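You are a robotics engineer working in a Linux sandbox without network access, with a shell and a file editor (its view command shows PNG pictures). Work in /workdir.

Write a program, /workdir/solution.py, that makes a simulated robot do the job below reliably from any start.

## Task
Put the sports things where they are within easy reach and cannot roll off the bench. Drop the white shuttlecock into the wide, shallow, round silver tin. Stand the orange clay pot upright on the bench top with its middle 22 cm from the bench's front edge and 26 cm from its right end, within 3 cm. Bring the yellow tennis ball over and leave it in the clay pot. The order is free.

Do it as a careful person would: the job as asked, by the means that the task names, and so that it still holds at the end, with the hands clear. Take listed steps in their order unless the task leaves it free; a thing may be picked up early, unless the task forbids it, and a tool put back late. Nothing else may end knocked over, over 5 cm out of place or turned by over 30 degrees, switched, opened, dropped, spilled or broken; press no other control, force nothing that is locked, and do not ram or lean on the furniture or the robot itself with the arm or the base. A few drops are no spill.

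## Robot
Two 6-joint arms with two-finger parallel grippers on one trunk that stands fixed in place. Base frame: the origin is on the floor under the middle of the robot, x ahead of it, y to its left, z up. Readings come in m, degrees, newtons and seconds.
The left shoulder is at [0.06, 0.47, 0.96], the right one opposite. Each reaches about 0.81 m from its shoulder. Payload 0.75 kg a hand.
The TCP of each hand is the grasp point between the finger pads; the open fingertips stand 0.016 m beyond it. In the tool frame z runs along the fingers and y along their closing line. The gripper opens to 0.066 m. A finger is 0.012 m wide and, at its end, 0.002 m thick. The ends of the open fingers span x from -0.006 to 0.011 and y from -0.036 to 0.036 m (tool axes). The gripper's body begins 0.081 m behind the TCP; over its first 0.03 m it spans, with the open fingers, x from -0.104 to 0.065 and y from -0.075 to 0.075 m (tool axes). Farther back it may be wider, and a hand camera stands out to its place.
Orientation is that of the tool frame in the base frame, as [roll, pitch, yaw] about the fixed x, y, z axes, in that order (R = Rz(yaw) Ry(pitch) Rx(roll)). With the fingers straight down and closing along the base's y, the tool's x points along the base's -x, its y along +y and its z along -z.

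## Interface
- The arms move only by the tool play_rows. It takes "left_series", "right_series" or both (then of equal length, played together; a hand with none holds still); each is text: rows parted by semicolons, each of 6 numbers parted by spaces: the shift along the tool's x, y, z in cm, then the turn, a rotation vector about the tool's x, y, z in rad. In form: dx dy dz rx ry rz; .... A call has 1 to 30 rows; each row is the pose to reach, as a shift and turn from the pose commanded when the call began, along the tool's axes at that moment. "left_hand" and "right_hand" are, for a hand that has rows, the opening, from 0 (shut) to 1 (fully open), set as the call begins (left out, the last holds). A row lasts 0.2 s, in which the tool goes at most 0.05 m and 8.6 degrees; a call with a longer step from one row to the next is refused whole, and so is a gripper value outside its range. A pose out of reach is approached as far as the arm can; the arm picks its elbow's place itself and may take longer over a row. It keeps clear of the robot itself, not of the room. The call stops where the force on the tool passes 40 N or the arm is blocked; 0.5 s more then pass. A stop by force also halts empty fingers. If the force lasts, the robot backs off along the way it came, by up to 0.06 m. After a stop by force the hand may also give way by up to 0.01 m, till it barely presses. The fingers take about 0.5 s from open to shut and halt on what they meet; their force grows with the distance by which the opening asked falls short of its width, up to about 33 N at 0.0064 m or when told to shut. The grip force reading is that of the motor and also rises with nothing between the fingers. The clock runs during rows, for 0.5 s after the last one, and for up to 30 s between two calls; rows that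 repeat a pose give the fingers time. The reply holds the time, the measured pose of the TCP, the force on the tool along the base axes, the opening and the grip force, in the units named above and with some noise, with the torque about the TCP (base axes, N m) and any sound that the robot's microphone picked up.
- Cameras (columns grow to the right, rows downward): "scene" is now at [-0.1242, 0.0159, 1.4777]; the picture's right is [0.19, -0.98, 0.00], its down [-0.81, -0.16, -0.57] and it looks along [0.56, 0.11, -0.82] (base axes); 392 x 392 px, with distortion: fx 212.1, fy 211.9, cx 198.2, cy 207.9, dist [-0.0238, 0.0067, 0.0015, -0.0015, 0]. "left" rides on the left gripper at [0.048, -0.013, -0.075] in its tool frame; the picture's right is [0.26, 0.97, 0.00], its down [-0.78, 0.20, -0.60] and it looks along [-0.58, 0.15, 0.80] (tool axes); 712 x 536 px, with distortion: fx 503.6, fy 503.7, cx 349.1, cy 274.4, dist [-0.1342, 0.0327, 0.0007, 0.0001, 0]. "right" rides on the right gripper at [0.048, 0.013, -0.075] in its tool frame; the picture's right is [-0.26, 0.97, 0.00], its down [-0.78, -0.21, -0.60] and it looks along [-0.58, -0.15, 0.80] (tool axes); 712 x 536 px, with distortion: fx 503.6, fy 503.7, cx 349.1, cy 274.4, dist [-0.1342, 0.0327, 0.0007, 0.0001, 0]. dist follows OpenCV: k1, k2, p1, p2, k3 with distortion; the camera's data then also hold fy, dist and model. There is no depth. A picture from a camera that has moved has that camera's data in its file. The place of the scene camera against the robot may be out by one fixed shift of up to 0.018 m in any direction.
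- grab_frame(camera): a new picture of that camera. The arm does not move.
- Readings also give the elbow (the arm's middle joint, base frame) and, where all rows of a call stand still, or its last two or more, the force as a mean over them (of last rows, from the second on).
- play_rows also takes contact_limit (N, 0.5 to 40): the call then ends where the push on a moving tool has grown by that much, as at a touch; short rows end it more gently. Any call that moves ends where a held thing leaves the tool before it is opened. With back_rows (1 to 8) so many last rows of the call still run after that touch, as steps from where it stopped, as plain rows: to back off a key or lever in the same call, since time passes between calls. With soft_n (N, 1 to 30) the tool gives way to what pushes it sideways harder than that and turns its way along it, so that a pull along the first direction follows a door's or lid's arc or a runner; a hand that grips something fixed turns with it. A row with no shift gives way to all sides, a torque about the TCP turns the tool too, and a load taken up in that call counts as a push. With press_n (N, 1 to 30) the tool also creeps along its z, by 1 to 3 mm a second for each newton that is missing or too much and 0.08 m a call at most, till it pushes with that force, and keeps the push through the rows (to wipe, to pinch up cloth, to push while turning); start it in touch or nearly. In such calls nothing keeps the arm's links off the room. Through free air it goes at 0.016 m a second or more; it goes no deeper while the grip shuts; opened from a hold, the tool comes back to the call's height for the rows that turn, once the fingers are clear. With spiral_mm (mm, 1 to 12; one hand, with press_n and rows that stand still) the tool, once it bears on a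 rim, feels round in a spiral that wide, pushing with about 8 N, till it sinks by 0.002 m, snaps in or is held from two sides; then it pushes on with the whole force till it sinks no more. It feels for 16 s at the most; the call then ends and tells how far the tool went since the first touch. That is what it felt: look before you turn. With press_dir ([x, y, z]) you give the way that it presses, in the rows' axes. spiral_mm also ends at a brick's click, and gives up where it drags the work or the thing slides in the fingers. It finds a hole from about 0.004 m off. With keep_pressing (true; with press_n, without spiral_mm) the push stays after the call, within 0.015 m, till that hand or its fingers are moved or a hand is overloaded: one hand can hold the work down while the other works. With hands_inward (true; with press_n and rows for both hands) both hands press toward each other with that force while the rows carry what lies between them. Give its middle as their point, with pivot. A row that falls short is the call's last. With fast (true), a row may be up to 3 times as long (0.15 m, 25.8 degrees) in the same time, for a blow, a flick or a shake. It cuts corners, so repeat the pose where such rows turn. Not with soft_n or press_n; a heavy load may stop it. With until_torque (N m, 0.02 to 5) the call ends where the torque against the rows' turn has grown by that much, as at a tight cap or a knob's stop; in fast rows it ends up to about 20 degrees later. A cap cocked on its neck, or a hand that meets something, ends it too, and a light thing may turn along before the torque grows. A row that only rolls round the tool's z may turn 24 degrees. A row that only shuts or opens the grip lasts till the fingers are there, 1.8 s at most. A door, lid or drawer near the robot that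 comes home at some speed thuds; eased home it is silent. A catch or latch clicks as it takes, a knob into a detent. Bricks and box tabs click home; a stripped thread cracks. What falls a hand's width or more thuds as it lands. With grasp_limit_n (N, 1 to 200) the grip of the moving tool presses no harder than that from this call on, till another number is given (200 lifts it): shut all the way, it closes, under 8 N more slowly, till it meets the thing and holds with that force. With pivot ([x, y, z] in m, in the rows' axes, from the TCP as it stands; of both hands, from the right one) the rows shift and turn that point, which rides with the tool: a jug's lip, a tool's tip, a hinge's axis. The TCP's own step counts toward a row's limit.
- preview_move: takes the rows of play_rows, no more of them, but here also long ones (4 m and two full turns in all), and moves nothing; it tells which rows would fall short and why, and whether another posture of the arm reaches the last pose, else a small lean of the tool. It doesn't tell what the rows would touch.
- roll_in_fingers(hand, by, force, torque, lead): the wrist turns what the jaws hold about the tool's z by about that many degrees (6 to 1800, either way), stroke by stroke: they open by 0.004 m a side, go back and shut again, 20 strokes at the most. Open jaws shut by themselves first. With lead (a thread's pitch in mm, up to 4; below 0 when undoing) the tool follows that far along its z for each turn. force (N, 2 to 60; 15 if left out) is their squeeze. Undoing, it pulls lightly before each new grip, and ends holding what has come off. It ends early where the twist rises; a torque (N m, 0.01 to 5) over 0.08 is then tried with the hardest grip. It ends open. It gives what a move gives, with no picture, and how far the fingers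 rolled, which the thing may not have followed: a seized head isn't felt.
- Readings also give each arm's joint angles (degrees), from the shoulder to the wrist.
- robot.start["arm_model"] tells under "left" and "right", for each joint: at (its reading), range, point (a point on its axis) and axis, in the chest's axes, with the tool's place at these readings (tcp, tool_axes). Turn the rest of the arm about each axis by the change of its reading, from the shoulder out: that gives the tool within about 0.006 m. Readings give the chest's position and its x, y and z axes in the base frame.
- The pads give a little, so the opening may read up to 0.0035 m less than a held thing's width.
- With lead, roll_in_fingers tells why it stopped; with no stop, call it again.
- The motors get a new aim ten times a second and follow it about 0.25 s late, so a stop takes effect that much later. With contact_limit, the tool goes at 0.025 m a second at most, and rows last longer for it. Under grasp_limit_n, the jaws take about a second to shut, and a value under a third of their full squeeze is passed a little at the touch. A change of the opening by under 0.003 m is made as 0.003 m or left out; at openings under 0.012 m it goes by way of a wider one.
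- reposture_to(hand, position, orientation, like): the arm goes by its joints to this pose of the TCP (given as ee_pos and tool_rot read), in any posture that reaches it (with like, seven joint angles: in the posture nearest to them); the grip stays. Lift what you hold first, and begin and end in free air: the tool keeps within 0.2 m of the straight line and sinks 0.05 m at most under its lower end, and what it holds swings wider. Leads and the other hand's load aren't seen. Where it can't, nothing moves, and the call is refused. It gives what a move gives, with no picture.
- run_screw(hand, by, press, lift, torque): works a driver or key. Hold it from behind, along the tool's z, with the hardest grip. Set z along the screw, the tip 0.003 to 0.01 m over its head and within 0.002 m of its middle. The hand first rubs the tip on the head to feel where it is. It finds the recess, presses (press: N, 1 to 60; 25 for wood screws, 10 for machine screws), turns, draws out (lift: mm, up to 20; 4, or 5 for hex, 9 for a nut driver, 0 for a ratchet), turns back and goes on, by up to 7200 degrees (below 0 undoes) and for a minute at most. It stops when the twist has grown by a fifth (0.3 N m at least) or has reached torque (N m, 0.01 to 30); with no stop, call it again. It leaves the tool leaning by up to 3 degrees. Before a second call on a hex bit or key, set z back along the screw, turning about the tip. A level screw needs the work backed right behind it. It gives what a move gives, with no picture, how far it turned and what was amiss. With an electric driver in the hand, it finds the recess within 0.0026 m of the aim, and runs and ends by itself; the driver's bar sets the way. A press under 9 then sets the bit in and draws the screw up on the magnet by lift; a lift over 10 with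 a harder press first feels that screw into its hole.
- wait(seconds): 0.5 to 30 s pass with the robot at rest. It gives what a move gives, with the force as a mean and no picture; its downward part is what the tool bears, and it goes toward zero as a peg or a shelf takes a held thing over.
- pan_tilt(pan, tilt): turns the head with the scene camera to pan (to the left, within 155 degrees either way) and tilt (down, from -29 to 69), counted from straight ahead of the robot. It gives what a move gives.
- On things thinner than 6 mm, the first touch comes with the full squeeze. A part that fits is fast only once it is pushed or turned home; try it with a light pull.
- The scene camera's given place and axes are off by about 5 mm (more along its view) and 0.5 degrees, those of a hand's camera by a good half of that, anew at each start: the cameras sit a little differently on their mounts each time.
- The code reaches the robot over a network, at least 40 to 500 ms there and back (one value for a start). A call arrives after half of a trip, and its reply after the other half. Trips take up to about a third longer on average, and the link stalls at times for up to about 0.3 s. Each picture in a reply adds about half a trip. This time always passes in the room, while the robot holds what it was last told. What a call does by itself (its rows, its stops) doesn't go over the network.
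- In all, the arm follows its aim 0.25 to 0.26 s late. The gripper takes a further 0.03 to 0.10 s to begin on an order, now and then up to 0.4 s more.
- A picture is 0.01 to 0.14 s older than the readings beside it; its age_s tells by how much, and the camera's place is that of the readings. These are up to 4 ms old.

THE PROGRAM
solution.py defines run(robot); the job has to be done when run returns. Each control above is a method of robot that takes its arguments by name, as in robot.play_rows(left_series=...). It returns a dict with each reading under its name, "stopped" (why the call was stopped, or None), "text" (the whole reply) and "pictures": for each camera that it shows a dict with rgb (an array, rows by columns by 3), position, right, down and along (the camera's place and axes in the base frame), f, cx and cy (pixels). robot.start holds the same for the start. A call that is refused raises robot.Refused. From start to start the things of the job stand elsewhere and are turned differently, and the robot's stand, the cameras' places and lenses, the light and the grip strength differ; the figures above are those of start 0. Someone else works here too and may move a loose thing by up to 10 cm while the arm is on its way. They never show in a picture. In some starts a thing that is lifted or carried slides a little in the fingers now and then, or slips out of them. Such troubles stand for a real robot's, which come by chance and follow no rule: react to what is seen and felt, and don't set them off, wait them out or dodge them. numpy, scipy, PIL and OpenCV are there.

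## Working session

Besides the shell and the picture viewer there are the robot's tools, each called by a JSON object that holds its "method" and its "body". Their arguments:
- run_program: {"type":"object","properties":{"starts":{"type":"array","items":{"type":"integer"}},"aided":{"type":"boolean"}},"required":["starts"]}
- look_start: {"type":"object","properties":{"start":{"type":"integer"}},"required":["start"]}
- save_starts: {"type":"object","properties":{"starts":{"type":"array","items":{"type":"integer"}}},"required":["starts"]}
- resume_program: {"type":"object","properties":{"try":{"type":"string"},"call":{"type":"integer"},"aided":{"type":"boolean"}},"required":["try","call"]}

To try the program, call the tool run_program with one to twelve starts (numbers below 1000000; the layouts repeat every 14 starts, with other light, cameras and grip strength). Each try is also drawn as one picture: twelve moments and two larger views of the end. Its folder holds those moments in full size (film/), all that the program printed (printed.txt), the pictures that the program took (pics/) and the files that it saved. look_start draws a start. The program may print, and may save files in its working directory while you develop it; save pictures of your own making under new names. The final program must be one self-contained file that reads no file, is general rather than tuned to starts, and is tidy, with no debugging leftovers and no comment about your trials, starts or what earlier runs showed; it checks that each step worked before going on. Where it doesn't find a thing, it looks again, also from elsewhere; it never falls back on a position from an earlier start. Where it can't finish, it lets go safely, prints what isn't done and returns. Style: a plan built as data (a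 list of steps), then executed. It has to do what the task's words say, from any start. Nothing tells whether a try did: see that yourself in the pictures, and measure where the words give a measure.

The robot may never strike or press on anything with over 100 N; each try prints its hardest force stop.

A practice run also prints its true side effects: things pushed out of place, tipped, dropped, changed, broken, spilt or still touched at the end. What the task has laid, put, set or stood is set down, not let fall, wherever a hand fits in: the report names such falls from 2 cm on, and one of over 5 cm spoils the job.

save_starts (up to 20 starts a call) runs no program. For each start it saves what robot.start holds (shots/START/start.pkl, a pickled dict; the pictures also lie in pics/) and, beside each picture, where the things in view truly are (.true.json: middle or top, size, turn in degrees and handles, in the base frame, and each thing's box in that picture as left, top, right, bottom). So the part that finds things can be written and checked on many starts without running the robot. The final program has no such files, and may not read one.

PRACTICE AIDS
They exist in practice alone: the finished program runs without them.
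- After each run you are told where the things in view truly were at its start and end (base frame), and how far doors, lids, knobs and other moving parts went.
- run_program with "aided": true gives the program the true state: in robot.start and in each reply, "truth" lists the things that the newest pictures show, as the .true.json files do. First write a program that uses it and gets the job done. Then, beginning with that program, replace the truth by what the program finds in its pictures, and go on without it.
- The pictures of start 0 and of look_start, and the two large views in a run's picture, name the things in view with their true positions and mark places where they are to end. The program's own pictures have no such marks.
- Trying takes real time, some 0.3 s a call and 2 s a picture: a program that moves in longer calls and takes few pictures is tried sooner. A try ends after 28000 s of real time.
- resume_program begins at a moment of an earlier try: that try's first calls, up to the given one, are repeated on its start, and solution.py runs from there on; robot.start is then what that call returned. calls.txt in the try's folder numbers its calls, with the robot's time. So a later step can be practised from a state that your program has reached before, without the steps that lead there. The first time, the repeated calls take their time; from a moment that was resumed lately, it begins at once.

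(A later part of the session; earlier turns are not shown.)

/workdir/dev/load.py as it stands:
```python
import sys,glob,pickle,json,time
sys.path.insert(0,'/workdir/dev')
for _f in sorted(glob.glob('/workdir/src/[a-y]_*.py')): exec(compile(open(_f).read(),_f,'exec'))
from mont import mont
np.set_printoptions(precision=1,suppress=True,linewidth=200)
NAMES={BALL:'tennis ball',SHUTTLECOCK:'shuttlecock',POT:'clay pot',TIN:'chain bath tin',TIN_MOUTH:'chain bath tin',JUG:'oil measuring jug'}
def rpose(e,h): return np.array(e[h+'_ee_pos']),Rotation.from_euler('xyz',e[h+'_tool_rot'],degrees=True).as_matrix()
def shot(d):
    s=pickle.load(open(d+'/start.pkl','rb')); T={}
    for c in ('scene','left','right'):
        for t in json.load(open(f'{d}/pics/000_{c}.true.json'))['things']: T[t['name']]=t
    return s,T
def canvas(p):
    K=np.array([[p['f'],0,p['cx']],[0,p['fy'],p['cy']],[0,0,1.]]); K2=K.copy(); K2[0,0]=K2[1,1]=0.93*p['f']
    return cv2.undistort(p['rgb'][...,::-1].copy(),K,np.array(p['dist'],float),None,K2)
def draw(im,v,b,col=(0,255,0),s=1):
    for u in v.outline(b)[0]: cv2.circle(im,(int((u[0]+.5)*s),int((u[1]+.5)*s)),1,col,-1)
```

View /workdir/m1.png

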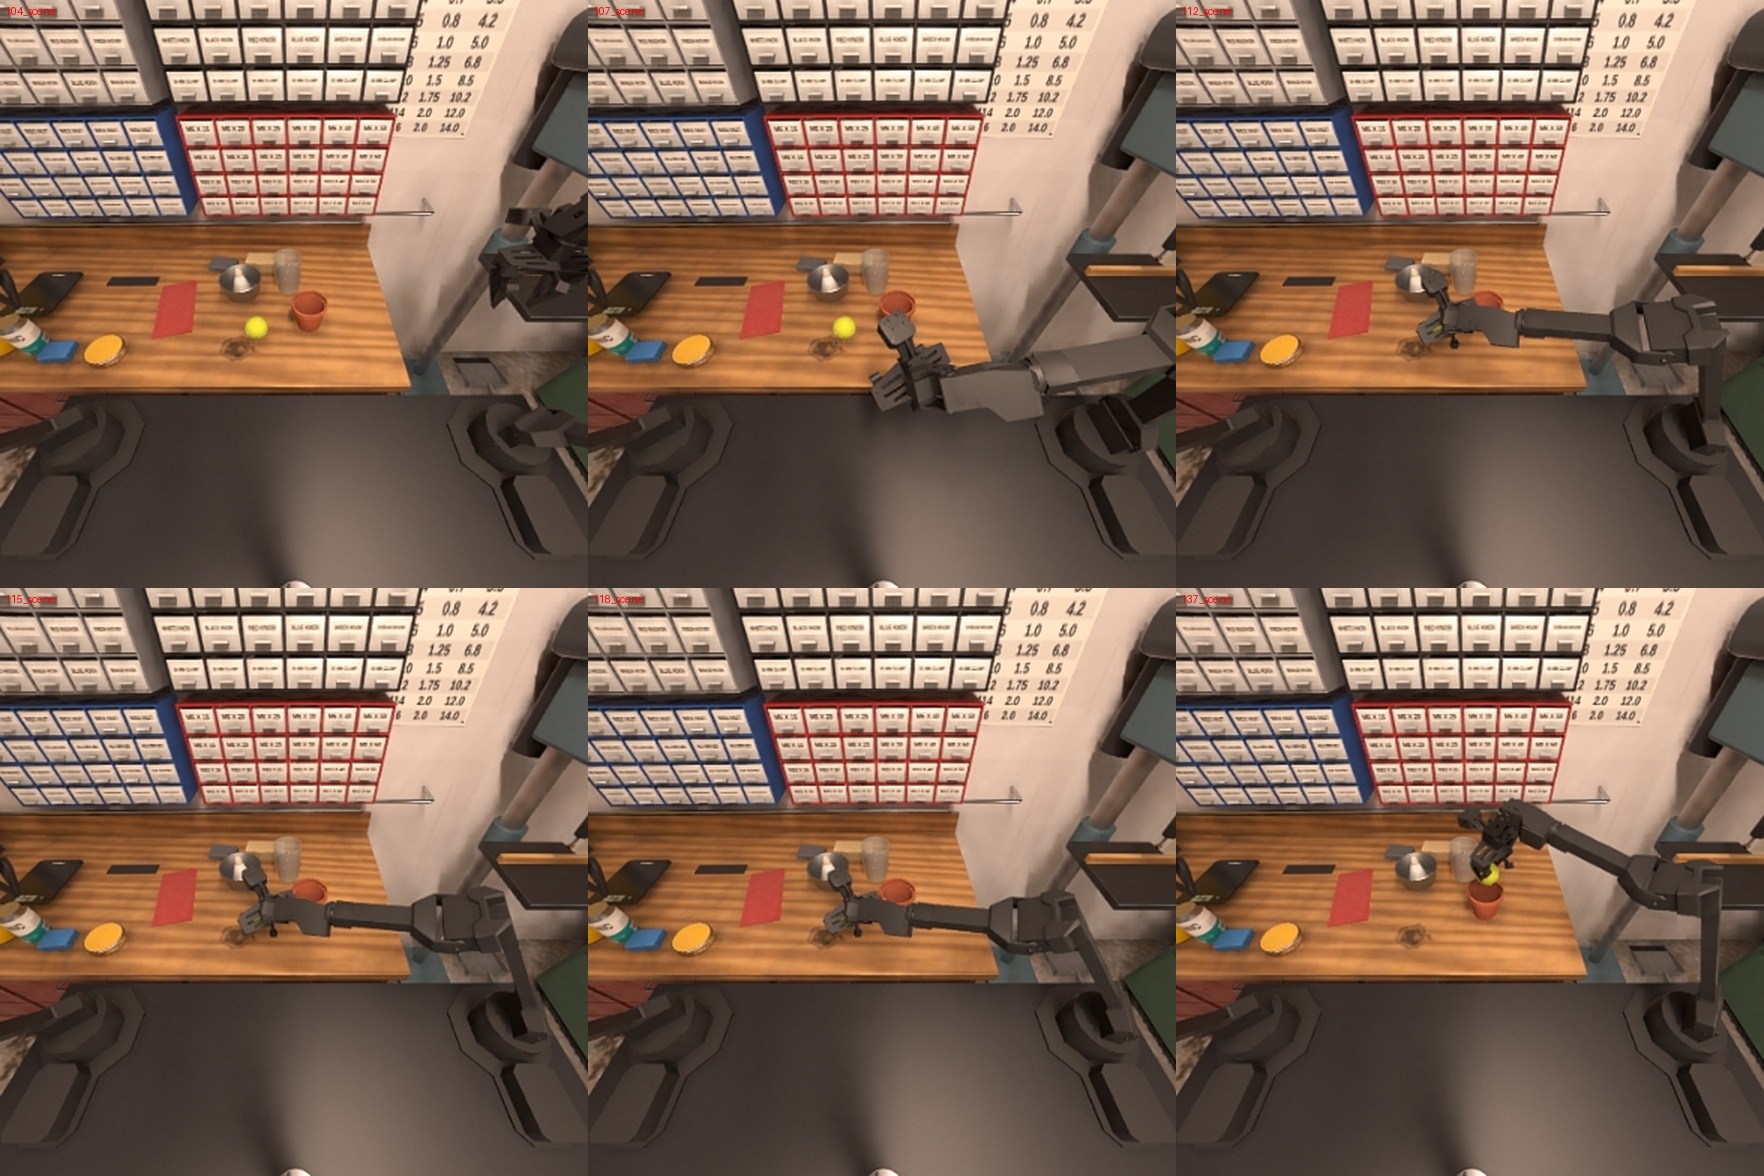

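View /workdir/m2.png

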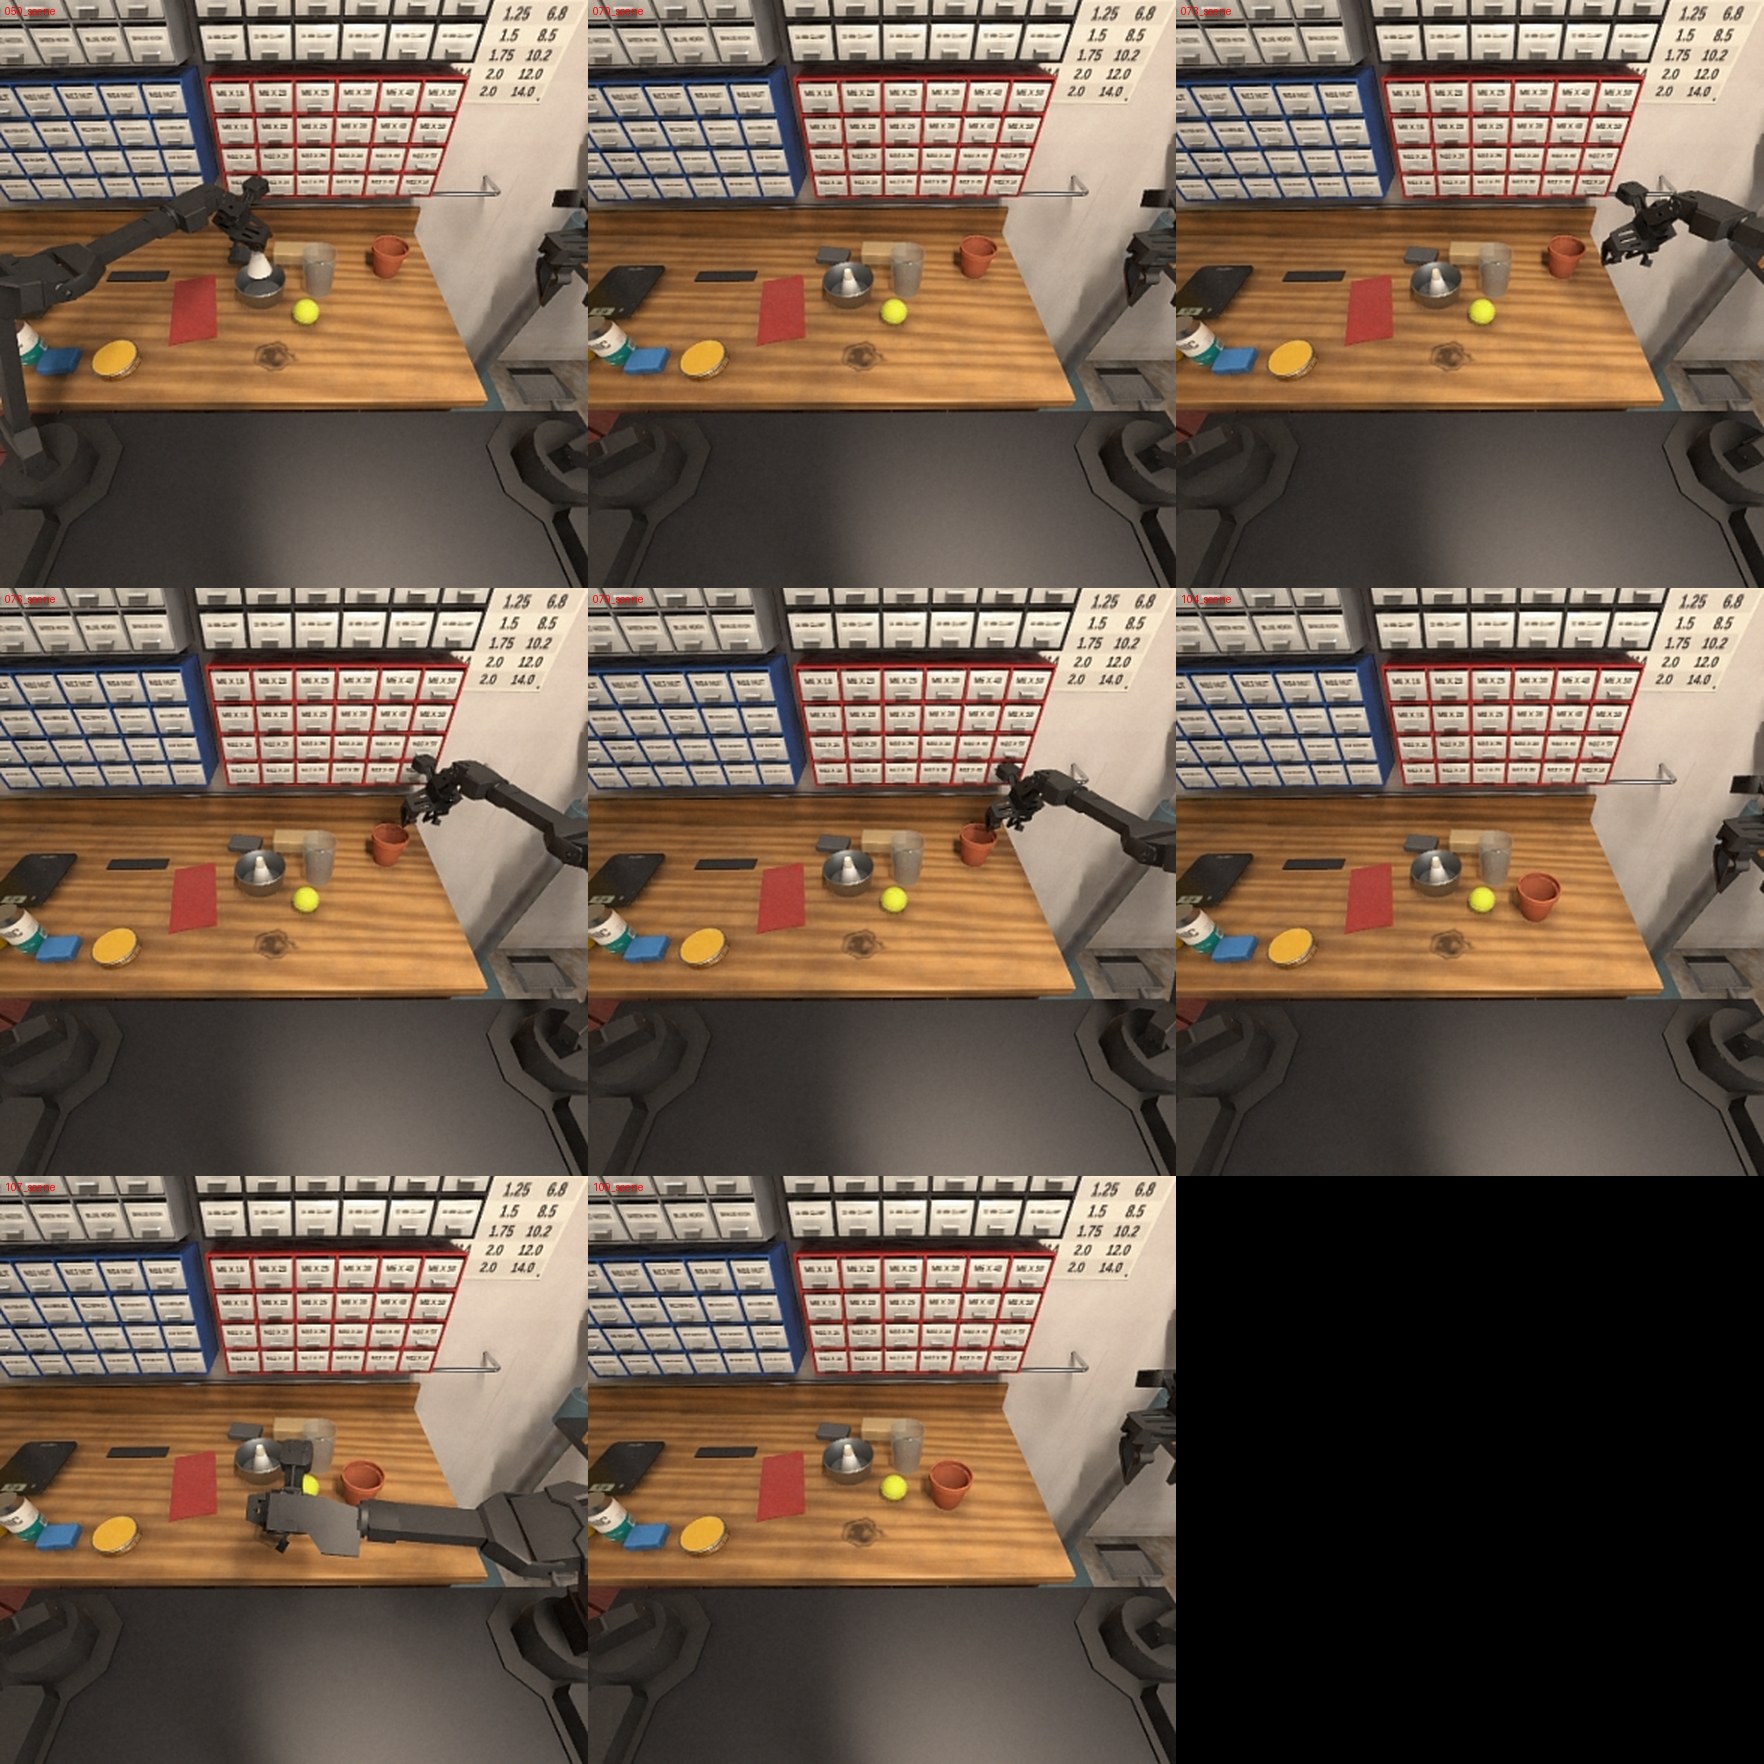

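```bash
cd /workdir && cat build.sh; ls src hooks; sed -n 1,665p solution.py
```

```text
#!/bin/bash
cd /workdir
if [ "$1" = final ]; then cat src/[a-y]_*.py > solution.py; else cat src/[a-z]_*.py > solution.py; fi
python3 -m py_compile solution.py && rm -rf __pycache__
hooks:
drop_ball.py
hidden.py
paths.py
sweep.py
watch.py

src:
a_model.py
b_vision.py
c_hand.py
d_job.py
z_debug.py
"""Puts the shuttlecock into the tin, stands the clay pot on its mark and leaves the ball in it.

The head camera finds the bench's edges and the things on it. A hand camera then guides each grip
and each setting down. After every step the bench is looked over again, and whatever does not hold
is done anew. Lengths are in metres and angles in degrees.
"""
from dataclasses import dataclass
from itertools import product
from operator import itemgetter

import cv2
import numpy as np
from scipy.ndimage import gaussian_filter1d, map_coordinates
from scipy.optimize import least_squares
from scipy.spatial.transform import Rotation

UP = np.array([0.0, 0.0, 1.0])
BENCH_HEIGHT = 0.86
BENCH_DEPTH = 0.56
BENCH_SEARCHED = 1.0  # how far from the bench's right end things are looked for
PADS = np.array([0.0033, 0.0, 0.0])  # the middle of the finger pads, in the tool's axes


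class Setback(Exception):
    """An attempt has failed; the hands are made safe and the bench is looked over again."""


def norm(vector):
    return np.linalg.norm(vector, axis=-1)


def unit(vector):
    return vector / np.maximum(norm(vector), 1e-9)[..., None]


def ramp(value, zero, one):
    return np.clip((value - zero) / (one - zero), 0, 1)


def turn(degrees):
    """The rotation matrix of a rotation vector."""
    return Rotation.from_rotvec(degrees, degrees=True).as_matrix()


def on_bench(xy, height=0.0):
    return np.array([xy[0], xy[1], BENCH_HEIGHT + height])


# ---------------------------------------------------------------------------------- the things

class Thing:
    """A round thing, given by its colour and its (height, radius) pairs from foot to top.

    A search has to reach its least score to count. A vessel has a floor; what is carried has a squeeze and
    the range of widths that the fingers read when they hold it.
    """

    CELL = 0.001

    def __init__(self, name, colour, least, profile, floor=None, squeeze=None, held_widths=None):
        self.name, self.colour, self.least, self.profile = name, colour, least, np.array(profile)
        self.floor, self.squeeze, self.held_widths = floor, squeeze, held_widths
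        self.height, self.radius = self.profile.max(axis=0)
        corners = np.vstack([self.profile, self.profile[::-1] * [1, -1]])
        grid = np.dstack(np.mgrid[-0.1:0.25:self.CELL, 0:0.15:self.CELL])
        distance = np.full(grid.shape[:2], np.inf)
        for a, side in zip(corners, np.roll(corners, -1, axis=0) - corners):
            share = np.clip((grid - a) @ side / max(side @ side, 1e-12), 0, 1)
            distance = np.minimum(distance, norm(grid - a - share[..., None] * side))
        inside = grid[..., 1] < np.interp(grid[..., 0], *self.profile.T, left=-1, right=-1)
        self.distance = np.where(inside, -distance, distance)


@dataclass
class Body:
    """A thing at a place: the middle of its foot, and its axis."""

    thing: Thing
    foot: np.ndarray
    axis: np.ndarray

    def at(self, height):
        return self.foot + height * self.axis

    @property
    def middle(self):
        return self.at(self.thing.height / 2)

    @property
    def upright(self):
        return self.axis[2] > 0.8

    @property
    def bottom(self):
        return self.rings()[..., 2].min()

    def moved(self, shift, rotation=np.eye(3), pivot=0.0):
        return Body(self.thing, rotation @ (self.foot - pivot) + pivot + shift, rotation @ self.axis)

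    def rings(self):
        across = unit(np.cross(self.axis, np.eye(3)[np.argmin(abs(self.axis))]))
        angles = np.linspace(0, 2 * np.pi, 48, endpoint=False)[:, None]
        circle = np.cos(angles) * across + np.sin(angles) * np.cross(self.axis, across)
        return np.array([self.at(height) + radius * circle for height, radius in self.thing.profile])

    def distance(self, points):
        """How far the points lie outside the body (below zero: inside)."""
        along = (points - self.foot) @ self.axis
        out = norm(points - self.foot - along[..., None] * self.axis)
        cells = [(along + 0.1) / Thing.CELL, out / Thing.CELL]
        return map_coordinates(self.thing.distance, cells, order=1, mode="nearest")

    def miss(self, eye, rays):
        """By how much each ray passes the body by; zero on its outline."""
        depths = (rays @ (self.middle - eye))[:, None] + np.arange(-0.075, 0.075, 0.0015)
        return self.distance(eye + rays[:, None] * depths[..., None]).min(axis=1)


BALL = Thing("tennis ball", "yellow", 0.48,
             [(0.033 * (1 - np.cos(a)), 0.033 * np.sin(a)) for a in np.linspace(0, np.pi, 25)],
             squeeze=25, held_widths=(0.048, 0.0648))
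SHUTTLECOCK = Thing("shuttlecock", "white", 0.39, [(0, 0.0325), (0.06, 0.013), (0.075, 0.013), (0.084, 0.008)],
                    squeeze=15, held_widths=(0.014, 0.045))
POT = Thing("clay pot", "clay", 0.3, [(0, 0.035), (0.079, 0.046), (0.0795, 0.052), (0.095, 0.052)],
            floor=0.007, squeeze=200, held_widths=(0.0012, 0.02))
TIN = Thing("tin", "steel", 0.5, [(0, 0.066), (0.06, 0.069)], floor=0.005)
TIN_MOUTH = Thing("tin's mouth", "steel", 0.5, [(0.058, 0.069), (0.06, 0.069)])
JUG = Thing("jug", "clear", 0.35, [(0, 0.04), (0.13, 0.046)])


def standing(thing, xy):
    return Body(thing, on_bench(xy), UP)


def lying(thing, xy, heading):
    """The thing on its side with its middle over xy and its top end toward the heading."""
    slope = min(np.arctan2(thing.profile[0, 1] - radius, height) for height, radius in thing.profile[1:])
    body = Body(thing, np.zeros(3), turn([0, 0, heading]) @ [np.cos(slope), 0, -np.sin(slope)])
    return body.moved(on_bench(xy) - [*body.middle[:2], body.bottom])


# -------------------------------------------------------------------------------------- seeing

class View:
    """One picture, undistorted, with its colours reckoned against those of the bench's wood."""

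    def __init__(self, picture, wood=None):
        rgb = picture["rgb"].astype(np.float32)
        self.eye = np.array(picture["position"], float)
        self.axes = np.array([picture["right"], picture["down"], picture["along"]], float)
        self.centre = np.array([picture["cx"], picture["cy"]], float)
        self.focal = 0.93 * picture["f"]
        lens, pinhole = np.eye(3), np.eye(3)
        lens[0, 0], lens[1, 1] = picture["f"], picture.get("fy", picture["f"])
        pinhole[0, 0] = pinhole[1, 1] = self.focal
        lens[:2, 2] = pinhole[:2, 2] = self.centre
        maps = cv2.initUndistortRectifyMap(lens, np.array(picture.get("dist", [0] * 5), float), None,
                                           pinhole, rgb.shape[1::-1], cv2.CV_32FC1)
        self.seen = cv2.remap(np.ones(rgb.shape[:2], np.float32), *maps, cv2.INTER_LINEAR)
        image = cv2.remap(rgb, *maps, cv2.INTER_LINEAR, borderMode=cv2.BORDER_REPLICATE)
        r, g, b = np.moveaxis(np.log(cv2.GaussianBlur(image, (0, 0), self.focal / 500) + 4), 2, 0)
        tones = np.dstack([r - g, g - b, g])
        woody = (abs(r - 2 * g + b + 0.13) < 0.15) & (abs(r - b - 0.87) < 0.3) & (g > 4)
        if woody.mean() > 0.08:
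            wood = np.median(tones[woody], axis=0)
        self.wood = np.array([0.37, 0.5, 4.9], np.float32) if wood is None else wood
        red, amber, light = np.moveaxis(tones - self.wood, 2, 0)
        pale, hue = -red - amber, red - amber
        grey = ramp(pale, 0.25, 0.5) * ramp(pale, 1.5, 1.2) * ramp(hue, -0.2, -0.05)
        self.light = light
        self.colours = {
            "wood": ramp(abs(hue), 0.24, 0.14) * ramp(abs(pale), 0.45, 0.25) * ramp(light, -1.2, -0.9),
            "yellow": ramp(hue, -0.05, -0.25) * ramp(red, -0.2, -0.3),
            "clay": ramp(hue, 0.12, 0.26) * ramp(hue, 0.72, 0.6) * ramp(pale, 0.2, 0.0),
            "white": grey * ramp(light, 0.15, 0.4) * ramp(light - pale, -0.4, -0.25),  # steel's glints are paler
            "steel": grey * ramp(pale, 0.35, 0.6) * (1 - 0.5 * ramp(light, 0.1, 0.3)),
            "clear": grey * ramp(light, -0.35, -0.1) * ramp(light, 0.55, 0.35),
        }
        # Each of these drops at the outline of a thing of that colour.
        self.contrasts = {"yellow": -red + 0.3 * np.clip(-hue, 0, 0.5), "clay": np.minimum(red - 0.3 * amber, 0.27),
                          "white": np.minimum(pale, 0.55), "steel": np.minimum(pale, 0.7), "clear": pale}

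    def project(self, points):
        local = (points - self.eye) @ self.axes.T
        return self.centre + self.focal * local[..., :2] / np.maximum(local[..., 2:], 0.01)

    def rays(self, pixels):
        return unit(np.c_[(pixels - self.centre) / self.focal, np.ones(len(pixels))] @ self.axes)

    @staticmethod
    def sample(image, pixels):
        return map_coordinates(image, [pixels[..., 1], pixels[..., 0]], order=1)

    def hide(self, points, margin=8):
        """Leaves out the part of the picture that a convex solid covers."""
        hull = cv2.convexHull(self.project(points.reshape(-1, 3)).astype(np.int32))
        cv2.fillConvexPoly(self.seen, hull, 0)
        cv2.polylines(self.seen, [hull], True, 0, 2 * margin)

    def outline(self, body):
        """Pixels along the body's outline, with their outward normals."""
        rings = self.project(body.rings())
        low = rings.min(axis=(0, 1))
        scale = 300 / (rings.max(axis=(0, 1)) - low).max()
        canvas = np.zeros((310, 310), np.uint8)
        for pair in zip(rings, rings[1:]):
            cv2.fillConvexPoly(canvas, cv2.convexHull(((np.vstack(pair) - low) * scale + 5.5).astype(np.int32)), 1)
        contour = max(cv2.findContours(canvas, cv2.RETR_EXTERNAL, cv2.CHAIN_APPROX_NONE)[0], key=len)[:, 0]
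        tangents = unit(np.roll(contour, -6, axis=0) - np.roll(contour, 6, axis=0))[::6]
        return (contour[::6] - 5) / scale + low, tangents[:, ::-1] * [-1, 1]

    def edges(self, body, reach):
        """The rays through the edges within reach of the body's outline, and the share of it in view."""
        pixels, normals = self.outline(body)
        half = max(reach * self.focal / norm(body.middle - self.eye), 2.0)
        offsets = np.arange(-half - 3, half + 3.1, 0.5)
        lines = pixels[:, None] + offsets[:, None] * normals[:, None]
        clear = self.sample(self.seen, lines) > 0.99
        drops = -2 * gaussian_filter1d(self.sample(self.contrasts[body.thing.colour], lines), 2.0, order=1)
        drops *= cv2.erode(clear.astype(np.uint8), np.ones((1, 11))) * (abs(offsets) <= half)
        best = np.argmax(drops * (1 - 0.5 * (offsets / half) ** 2), axis=1)
        rows = np.arange(len(lines))
        in_view = clear[:, len(offsets) // 2]
        found = in_view & (drops[rows, best] > 0.018)
        return self.rays(lines[rows, best][found]), in_view.mean(), in_view.sum()

    def covered(self, colour, points):
        """The share of the points at which the picture shows this colour."""
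        return self.sample(self.colours[colour], self.project(points)).mean()


def search(view, thing, centre, size, allowed=None):
    """Where the picture best shows the thing standing, in a square about centre, and how well (0 to 1)."""
    cell = 0.004
    grid = np.dstack(np.mgrid[-size:size:cell, -size:size:cell]) + centre[:2]
    spread = norm(np.dstack(np.mgrid[-24:25, -24:25]) * cell)
    low, high = thing.profile[[0, -1], 0]
    heights = low + (high - low) * np.array([0.15, 0.5, 0.85] if thing is BALL else [0.0, 0.5, 0.95])
    score = np.zeros(grid.shape[:2])
    for height in heights:
        radius = np.interp(height, *thing.profile.T)
        pixels = view.project(np.dstack([grid, np.full(grid.shape[:2], BENCH_HEIGHT + height)]))
        seen = view.sample(view.seen, pixels)
        colour = view.sample(view.colours[thing.colour], pixels) * seen
        for weight, patch in ((1.0, spread < radius), (-0.7, abs(spread - radius - 0.012) < 0.007)):
            kernel = patch / patch.sum()
            shown = np.maximum(cv2.filter2D(seen, -1, kernel), 0.6)
            score += weight * cv2.filter2D(colour, -1, kernel) / shown / len(heights)
    if allowed is not None:
        score[~allowed(grid)] = 0
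    best = np.unravel_index(np.argmax(score), score.shape)
    return standing(thing, grid[best]), score[best]


@dataclass
class Match:
    """A body fitted to a picture."""

    body: Body
    lean: np.ndarray  # that it seems to have
    rise: float  # over the guess; a thing of another size seems to float or sink
    in_view: float  # the share of its outline that the picture holds
    support: float  # the share of that on which an edge was found

    @property
    def good(self):
        return abs(self.rise) < 0.02 and self.in_view > 0.1 and self.support > (0.55 if self.in_view > 0.2 else 0.8)


def fit(view, body, pivot, rise, lean, reach=0.012, slide=0.05):
    """Fits the body's outline to the picture's edges.

    It may slide and rise by about so much, and lean about the pivot; one on its side may also turn.
    """
    freedom = np.array([slide, slide, rise, lean, lean, 0 if body.upright else 40])

    def posed(state):
        change = state * freedom
        placed = body.moved(change[:3], turn([0, 0, change[5]]), body.middle)
        return placed, np.array([*change[3:5], 0])

    def shown(state):
        placed, leaning = posed(state)
        return placed.moved(0, turn(leaning), pivot)

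    state = np.zeros(6)
    noise = max(0.0004, 0.7 * norm(body.middle - view.eye) / view.focal)
    for span in (reach, reach, reach / 2, reach / 4):
        rays, in_view, count = view.edges(shown(state), span)
        if len(rays) < 12:
            return Match(body, np.zeros(3), 0.0, in_view, 0.0)

        def errors(trial):
            misses = shown(trial).miss(view.eye, rays) / max(noise, span / 5)
            return np.r_[np.sign(misses) * np.sqrt(np.log1p(misses ** 2)) * 0.6, trial]

        def slopes(trial):
            here = errors(trial)
            return np.transpose([(errors(trial + 0.004 * way) - here) / 0.004 for way in np.eye(6)])

        state = least_squares(errors, state, slopes, max_nfev=8, ftol=1e-3).x
    close = abs(shown(state).miss(view.eye, rays)) < max(0.0013, 1.5 * noise)
    return Match(*posed(state), state[2] * rise, in_view, close.sum() / max(count, 1))


def fit_at_rest(view, guess, pivot, rise, lean, reach=0.012):
    """Fits a thing that rests on the bench near the guess; one that can topple is tried on its side too."""
    match = fit(view, guess, pivot, rise, lean, reach)
    if match.support < 0.8 and guess.thing in (SHUTTLECOCK, POT):
        others = [lying(guess.thing, guess.middle, heading) for heading in range(0, 360, 45)]
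        others += [] if guess.upright else [standing(guess.thing, guess.middle)]
        best = max((fit(view, other, pivot, rise, lean, 0.02) for other in others), key=lambda m: m.support)
< truncated lines 330-380 >
...t gets lighter.
    depths = np.arange(0.0, 0.04, 0.001)
    strip = np.array([[on_bench(bench.point(back, left)) for back in depths] for left in np.arange(0.03, 0.5, 0.005)])
    light = np.median(np.exp(view.sample(view.light, view.project(strip))), axis=0)
    band = depths[8 + np.argmax(gaussian_filter1d(light, 1.5, order=1)[8:30])]
    return Bench(bench.point(band + 0.004, 0), bench.axes)


def fingertip_outline(margin):
    """Points so far outside the outline of the open fingertips as their camera sees it, in the tool's axes."""
    back = np.linspace(0.001, 0.014, 8)
    half = 0.005 + 0.19 * back + margin
    lines = [(np.linspace(-0.004, 0.004, 16), -margin, 0.0), (half, 0.0018 + 0.5 * back, -back), (-half, 0.0, -back)]
    tip = np.vstack([np.transpose(np.broadcast_arrays(*line)) for line in lines]) + PADS + [0, 0.033, 0.016]
    return np.vstack([tip, tip * [1, -1, 1]])


def camera_offset(view, position, rotation):
    """How far a hand's camera sits from its given place in the tool's axes, by the open fingertips; or None."""
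    light, offset = np.exp(view.light), np.zeros(3)
    for step, margin in ((0.00125, 0.001), (0.00025, 0.0004)):
        trials = offset + step * np.mgrid[-7:8, -7:8, -7:8].reshape(3, -1).T
        lines = [position + (fingertip_outline(side * margin) - trials[:, None]) @ rotation.T for side in (1, -1)]
        outside, inside = view.sample(light, view.project(np.array(lines)))
        contrast = (outside - inside) / (outside + inside + 1e-6)
        best = np.argmax(contrast.mean(axis=1))
        offset = trials[best]
    shown = (contrast[best] > 0.1).reshape(2, -1).mean(axis=1)
    return offset if shown.min() > 0.6 else None

# -------------------------------------------------------------------------------------- moving

SHOULDERS = {"left": np.array([0.06, 0.47, 0.96]), "right": np.array([0.06, -0.47, 0.96])}
PARKED = {"left": np.array([0.22, 0.55, 1.15]), "right": np.array([0.22, -0.40, 1.15])}
UPPER_ARM, FOREARM, WRIST_TO_TCP = 0.306, 0.3, 0.2
CAMERA = np.array([0.048, 0.0, -0.075])
FULL_OPENING = 0.066
MOST_ROWS = 30
FREE, CARRYING, CREEPING = 0.035, 0.018, 0.006  # the longest step of a row
FRICTION, TOUCH = 6.0, 7.0  # newtons that a sinking hand reads in free air, and more when it bears on something
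BUMP = 0.8  # newton metres; an empty hand that reads more has met something


@dataclass
class Pose:
    position: np.ndarray
    rotation: np.ndarray

    @property
    def pointing(self):
        return self.rotation[:, 2]

    @property
    def sideways(self):
        return self.rotation[:, 1]

    @property
    def forward(self):
        return np.cross(self.sideways, UP)

    def shifted(self, shift):
        return Pose(self.position + shift, self.rotation)

    def toward(self, other, share):
        twist = Rotation.from_matrix(other.rotation @ self.rotation.T).as_rotvec(degrees=True)
        return Pose(self.position + share * (other.position - self.position), turn(share * twist) @ self.rotation)

    def points(self, local):
        return self.position + local @ self.rotation.T

    def carry(self, held):
        """A body given in the tool's axes, in those of the base."""
        return held.moved(self.position, self.rotation)

    def take(self, body):
        """A body given in the base's axes, in those of the tool."""
        return body.moved(-self.position).moved(0, self.rotation.T)


def aimed(yaw, tilt):
    """The tool's rotation with a level closing line and the fingers leaning by tilt toward yaw."""
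    return turn([0, 0, yaw]) @ turn([0, 180 - tilt, 0])


def finger(side, width, length=0.065):
    """Points on one wedge-shaped finger, in the tool's axes."""
    return PADS + [[across * (0.006 + 0.3 * back), side * (width / 2 + outer * (0.003 + 0.4 * back)), 0.016 - back]
                   for back in np.linspace(0, length, 4) for across in (-1, 1) for outer in (0, 1)]


GRIPPER_BODY = np.array(
    [*product((-0.03, 0.03), np.linspace(-0.08, 0.08, 5), (-0.065, -0.1)),
     *product((0.065,), (-0.03, 0.0, 0.03), (-0.065, -0.11)),
     *product((-0.07, -0.11), (-0.03, 0.03), (-0.081, -0.15)),
     *product((-0.045, 0.045), (-0.045, 0.045), (-0.15, -0.2, -0.24))])


def hand_points(width):
    return np.vstack([finger(-1, width), finger(1, width), GRIPPER_BODY])


def clearance(points, obstacles):
    """The least distance of the points from the obstacles."""
    return min((body.distance(points.reshape(-1, 3)).min() for body in obstacles), default=np.inf)


def crowding(room):
    """The cost of passing at that distance from something."""
    return np.inf if room < 0.002 else 6 * ramp(room, 0.035, 0.0) ** 2


class Hand:
    """One arm with its gripper and camera."""

    def __init__(self, robot, side, readings):
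        self.robot, self.side, self.readings = robot, side, readings
        self.held = None  # the body between the fingers, in the tool's axes
        self.lean = np.zeros(3)  # by how much upright things seem to lean to this hand's camera
        self.offsets = []  # of the camera from its given place, one for each picture that told
        self.reach = 0.592  # of the wrist; the straighter the arm, the more its friction reads as force
        self.level = 0.0  # by how much the bench top seems higher to this hand than it is
        self.wood = None

    @property
    def pose(self):
        rotation = Rotation.from_euler("xyz", self.readings[f"{self.side}_tool_rot"], degrees=True)
        return Pose(np.array(self.readings[f"{self.side}_ee_pos"], float), rotation.as_matrix())

    @property
    def width(self):
        return self.readings[f"{self.side}_gripper_width"]

    @property
    def push(self):
        """The upward force on the tool, the joints' friction included."""
        return self.readings[f"{self.side}_ft_force"][2]

    def heading(self, point):
        x, y = point[:2] - SHOULDERS[self.side][:2]
        return np.degrees(np.arctan2(y, x))

    def wrist(self, pose):
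        """Where the wrist is in that pose, from the shoulder."""
        return pose.position - WRIST_TO_TCP * pose.pointing - SHOULDERS[self.side]

    def strain(self, pose):
        """The cost of a pose: none well within reach, infinite beyond it."""
        wrist = self.wrist(pose)
        span = norm(wrist)
        if not 0.16 < span < self.reach:
            return np.inf
        bend = np.arccos((span ** 2 + FOREARM ** 2 - UPPER_ARM ** 2) / (2 * span * FOREARM))
        rise = np.arcsin(wrist[2] / span) - bend
        forearm = np.r_[np.cos(rise) * unit(wrist[:2]), np.sin(rise)]
        if forearm @ pose.pointing < np.cos(np.radians(123)):
            return np.inf
        return 4 * ramp(span, self.reach - 0.055, self.reach) ** 2

    def play(self, rows, **options):
        series = ";".join(" ".join(f"{value:.4f}" for value in row) for row in rows)
        try:
            reply = self.robot.play_rows(**{f"{self.side}_series": series}, **options)
        except self.robot.Refused as refusal:
            raise Setback(f"a move was refused: {refusal}") from refusal
        self.readings.update(reply)
        emptied = "left the tool" in (reply["stopped"] or "")
        if self.held and (emptied or not self.grips(self.held.thing)):
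            thing, self.held = self.held.thing, None
            raise Setback(f"the {thing.name} slipped out of the fingers")
        if reply["stopped"] and not emptied:
            if norm(self.wrist(self.pose)) > self.reach - 0.05:
                self.reach = max(self.reach - 0.015, 0.545)
            raise Setback(f"the {self.side} hand was stopped: {reply['stopped']}")

    def step(self, goal, pace):
        """One straight, eased move from where the hand is read to be; tells whether its rows went all the way."""
        here = self.pose
        shift = here.rotation.T @ (goal.position - here.position)
        twist = Rotation.from_matrix(here.rotation.T @ goal.rotation).as_rotvec()
        needed = int(np.ceil(1.3 * max(norm(shift) / pace, norm(twist) / min(0.12, 5 * pace), 0.1)))
        count = min(needed, MOST_ROWS - 1)
        times = np.arange(1, count + 1) / count
        shares = np.r_[times - 0.3 * np.sin(2 * np.pi * times) / (2 * np.pi), 1] * count / needed
        self.play(shares[:, None] * np.r_[100 * shift, twist])
        if not self.held and norm(self.readings[f"{self.side}_torque"]) > BUMP:
            raise Setback(f"something is in the {self.side} hand's way")
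        return count == needed

    def move(self, goal, pace, within):
        """Moves to the pose, and makes up for what the soft joints fall short; within may be one for each tool axis."""
        for _ in range(4):
            if self.step(goal, pace) and norm((self.pose.position - goal.position) @ goal.rotation / within) < 1:
                return
        if norm(self.pose.position - goal.position) > max(0.02, 2 * np.max(within)):
            raise Setback(f"the {self.side} hand did not get where it was sent")

    def lower(self, goal):
        """Goes down to the pose in short steps, or until the hand bears on something."""
        pushes = []
        for _ in range(8):
            height = self.pose.position[2] - goal.position[2]
            if height < 0.002 or (pushes and pushes[-1] > max(pushes[0], FRICTION) + TOUCH):
                return
            self.step(goal.shifted(max(height - 0.012, 0) * UP), CREEPING)
            pushes.append(self.push)

    def set_fingers(self, width, squeeze=200):
        self.play(np.zeros((6, 6)), grasp_limit_n=squeeze, **{f"{self.side}_hand": min(width / FULL_OPENING, 1.0)})

    def grips(self, thing):
        return thing.held_widths[0] < self.width < thing.held_widths[1]

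    def cost(self, poses, obstacles, width, held=None):
        """How awkward it is to pass through these poses."""
        strain = max(self.strain(pose) for pose in poses)
        if strain == np.inf:
            return strain
        local = hand_points(width)
        if held:
            local = np.vstack([local, held.rings()[:, ::4].reshape(-1, 3)])
        points = np.vstack([pose.points(local) for pose in poses])
        over_bench = min(pose.points(GRIPPER_BODY)[:, 2].min() for pose in poses) - BENCH_HEIGHT
        return strain + crowding(min(clearance(points, obstacles), over_bench))

    def travel(self, goal, obstacles, within=0.005):
        """Goes to the pose by the shortest way that keeps clear: straight, round or over what is there."""
        here = self.pose
        aside = unit(np.cross(goal.position - here.position, UP))
        top = max(here.position[2], goal.position[2])
        level = [[here.toward(goal, share).shifted(swing * aside)]
                 for share in (0.2, 0.5, 0.8) for swing in (-0.14, -0.09, -0.045, 0.045, 0.09, 0.14)]
        over = [[end.shifted((top + lift - end.position[2]) * UP - back * end.forward)
                 for end, back in zip((here, goal), backs)]
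                for lift in (0.0, 0.04, 0.08, 0.13) for backs in product((0.0, 0.05), repeat=2)]
        # What is carried up rises first, so that it also clears a vessel that has been moved into its way.
        routes = over if self.held and top > here.position[2] + 0.04 else [[], *level, *over]

        def price(route):
            corners = [here, *route, goal]
            poses = [a.toward(b, share) for a, b in zip(corners, corners[1:]) for share in np.arange(1, 9) / 8]
            steps = np.diff([corner.position for corner in corners], axis=0)
            length = norm(steps * [1, 1, 3 if self.held else 1]).sum()
            blocked = 100 - 50 * max(corner.position[2] for corner in corners)  # if none is clear, go high
            return 10 * length + min(self.cost(poses, obstacles, self.width, self.held), blocked)

        for corner in [*min(routes, key=price), goal]:
            start = self.pose
            legs = round(norm(corner.position - start.position) / 0.06) if self.held else 1  # to keep the height
            for leg in range(1, legs):
                self.step(start.toward(corner, leg / legs), CARRYING)
            self.move(corner, CARRYING if self.held else FREE, within if corner is goal else 0.012)

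    def look(self):
        """A picture from the hand's camera, set right by the fingertips and by the lean seen last."""
        view = View(self.robot.grab_frame(camera=self.side)["pictures"][self.side], self.wood)
        self.wood, pose = view.wood, self.pose
        if not self.held and self.width > FULL_OPENING - 0.001:
            offset = camera_offset(view, pose.position, pose.rotation)
            self.offsets += [] if offset is None else [offset]
        if self.offsets:
            view.eye += pose.rotation @ np.median(self.offsets, axis=0)
        for side in (-1, 1):
            view.hide(pose.points(finger(side, self.width, 0.055)), margin=10)
        view.eye = pose.position + turn(-self.lean) @ (view.eye - pose.position)
        view.axes = view.axes @ turn(self.lean)
        return view

    def accept(self, matches):
        """The body of the best match, if that is a good one; its lean is noted for the next look."""
        match = max(matches, key=lambda match: match.good * match.support)
        if not match.good:
            return None
        self.lean += match.lean
        return match.body

    def track(self, view, body):
        """The resting body as this hand's view shows it, or None if it is not about there."""
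        return self.accept([fit(view, body, self.pose.position, 0.006, 2.5, reach) for reach in (0.008, 0.02)])

    def find(self, view, body):
        """Like track, for a thing that may have been moved or toppled."""
        found, score = search(view, body.thing, body.middle, 0.16)
        guesses = [body, body.moved((found.middle - body.middle) * [1, 1, 0])] if score > 0.3 else [body]
        return self.accept([fit_at_rest(view, guess, self.pose.position, 0.006, 2.5, 0.016) for guess in guesses])

    def check_hold(self):
        """Sees how the held thing now sits in the fingers; returns the view with that thing left out."""
        view, pose = self.look(), self.pose
        body = pose.carry(self.held)
        match = fit(view, body, pose.position, 0.006, 8, reach=0.012, slide=0.006)
        if match.good and match.support > 0.8:
            body = match.body.moved(0, turn(match.lean), pose.position)
            self.held = pose.take(body)
        view.hide(body.rings())
        return view

    def hide_in(self, view, bias):
        """Leaves the hand, its forearm and what it holds out of a view from the head."""
        pose = self.pose
        ends = np.array([self.readings[f"{self.side}_elbow"], SHOULDERS[self.side] + self.wrist(pose)])
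        parts = [pose.points(hand_points(self.width)), ends[:, None] + 0.05 * np.vstack([np.eye(3), -np.eye(3)])]
        for points in parts + ([pose.carry(self.held).rings()] if self.held else []):
            view.hide(points - bias, margin=2)
```

```bash
cd /workdir && cat dev/t22.py; echo ------; cat dev/t30.py; echo ------; cat dev/t29.py; echo -----; cat runs/024_start5023/pics/107_scene.json; cat dev/tr.sh
```

```text
exec(open('/workdir/dev/load.py').read())
def pic(run,name):
    p=json.load(open(f'/workdir/runs/{run}/pics/{name}.json')); p['rgb']=cv2.imread(f'/workdir/runs/{run}/pics/{name}.png')[...,::-1].copy(); return p
if __name__=='__main__':
    run='014_start3005'
    B=find_bench(View(pic(run,'005_scene'))); print('mark',B.point(.22,.26)*1000)
    ims=[]
    for n in ('084','120','145','148','151','153','172','174','176','211'):
        p=pic(run,n+'_scene'); v=View(p); im=cv2.resize(canvas(p),None,fx=6,fy=6,interpolation=cv2.INTER_CUBIC)
        g,s=search(v,POT,B.point(.28,.55),.65,B.holds); m=fit_at_rest(v,g,g.foot,0,0)
        print(n,'score %.2f'%s,g.foot*1000,m.body.foot*1000,m.body.upright,'sup %.2f view %.2f'%(m.support,m.in_view),shows_inside(v,BALL,m.body), [bool(sight(v,t,B)) for t in (TIN,JUG,POT)])
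        draw(im,v,m.body,s=6); c=(v.project(on_bench(B.point(.22,.26),0.06)[None])[0]*6).astype(int)
        ims.append(im[c[1]-220:c[1]+160,c[0]-250:c[0]+250])
    mont(ims,5,380,out='/workdir/m1.png')
------
exec(open('/workdir/dev/load.py').read())
TH={t.name:t for t in (TIN,POT,JUG,BALL,SHUTTLECOCK)}
out=[]
for run in sorted(glob.glob('/workdir/runs/022_*')):
    log,_=pickle.load(open(run+'/log.pkl','rb')); W=pickle.load(open(run+'/watch.pkl','rb'))
    for i,name,S,bias,b,st in W:
        r,cam,p,tr=log[i]; v=View(p); B=Bench(*b)
        for side in SHOULDERS: Hand(None,side,r).hide_in(v,bias)
        S={TH[k]:Body(TH[k],*x) for k,x in S.items()}
        for t,last in S.items():
            if t.name==name: continue
            body=sight(v,t,B,others=[x for x in S.values() if x is not last])
            true=norm(st[NAMES[t]]-tr[NAMES[t]]['centre']) if NAMES[t] in st else -1
            if body:
                bb=Body(TIN_MOUTH,body.foot,body.axis) if t is TIN else body
                out.append((run[-4:],i,t.name,norm((body.middle-last.middle)[:2]),v.edges(bb,0.004)[1],v.edges(body,0.004)[1],true,body.upright))
            else: out.append((run[-4:],i,t.name,-1,0,0,true,True))
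pickle.dump(out,open('/workdir/dev/t30.pkl','wb'))
for n in TH:
    o=[x for x in out if x[2]==n]; print(n,len(o),'unsighted',sum(x[3]<0 for x in o))
for x in out:
    if x[3]>0.012 or x[6]>0.02: print(x[:3],'d %.3f view %.2f %.2f true %.3f'%x[3:7],x[7])
------
exec(open('/workdir/dev/t22.py').read().split("if __name__")[0])
v0=View(pic('017_start4013','087_scene')); B=find_bench(View(pic('017_start4013','005_scene')))
S={}
for t in (TIN,POT,JUG,BALL): S[t]=sight(v0,t,B,0,S.values()); print(t.name,S[t].foot*1000)
r={'right_ee_pos': [0.3877, 0.0702, 0.9392], 'right_tool_rot': [-179.9, 34.9, -119.4], 'right_gripper_width': 0.066, 'right_elbow': [0.178, -0.2788, 1.167]}
v=View(pic('019_start4013','094_scene')); Hand(None,'right',r).hide_in(v,(np.array([0.395,0.102,0.893])-S[BALL].middle)*[1,1,0])
for t in (TIN,POT,JUG):
    t0=time.time(); b=sight(v,t,B,0,[x for x in S.values() if x.thing is not t]); print(t.name,b and b.foot*1000,time.time()-t0, search(v,t,B.point(.28,.55),.65,B.holds)[1])
im=canvas(pic('019_start4013','094_scene')); im=(im*(0.6+0.4*v.seen[...,None])).astype(np.uint8)
cv2.imwrite('/workdir/m1.png',cv2.resize(im[130:300,120:330],None,fx=4,fy=4,interpolation=cv2.INTER_CUBIC))
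-----
{"position": [-0.1138, -0.0, 1.4889], "right": [-0.0001, -1.0, 0.0], "down": [-0.7432, 0.0001, -0.669], "along": [0.669, -0.0001, -0.7432], "f": 207.1, "cx": 198.2, "cy": 207.9, "fy": 207.0, "dist": [-0.0238, 0.0067, 0.0015, -0.0015, 0], "model": "radial", "age_s": 0.105}#!/bin/bash
# usage: tr.sh rundir  -> cleaned trace
grep -v -E "^(left_|right_|t: |$)" /workdir/runs/$1/trace.txt | grep -v "LYING sup 0.[0-7]" | cut -c1-${W:-165}
```

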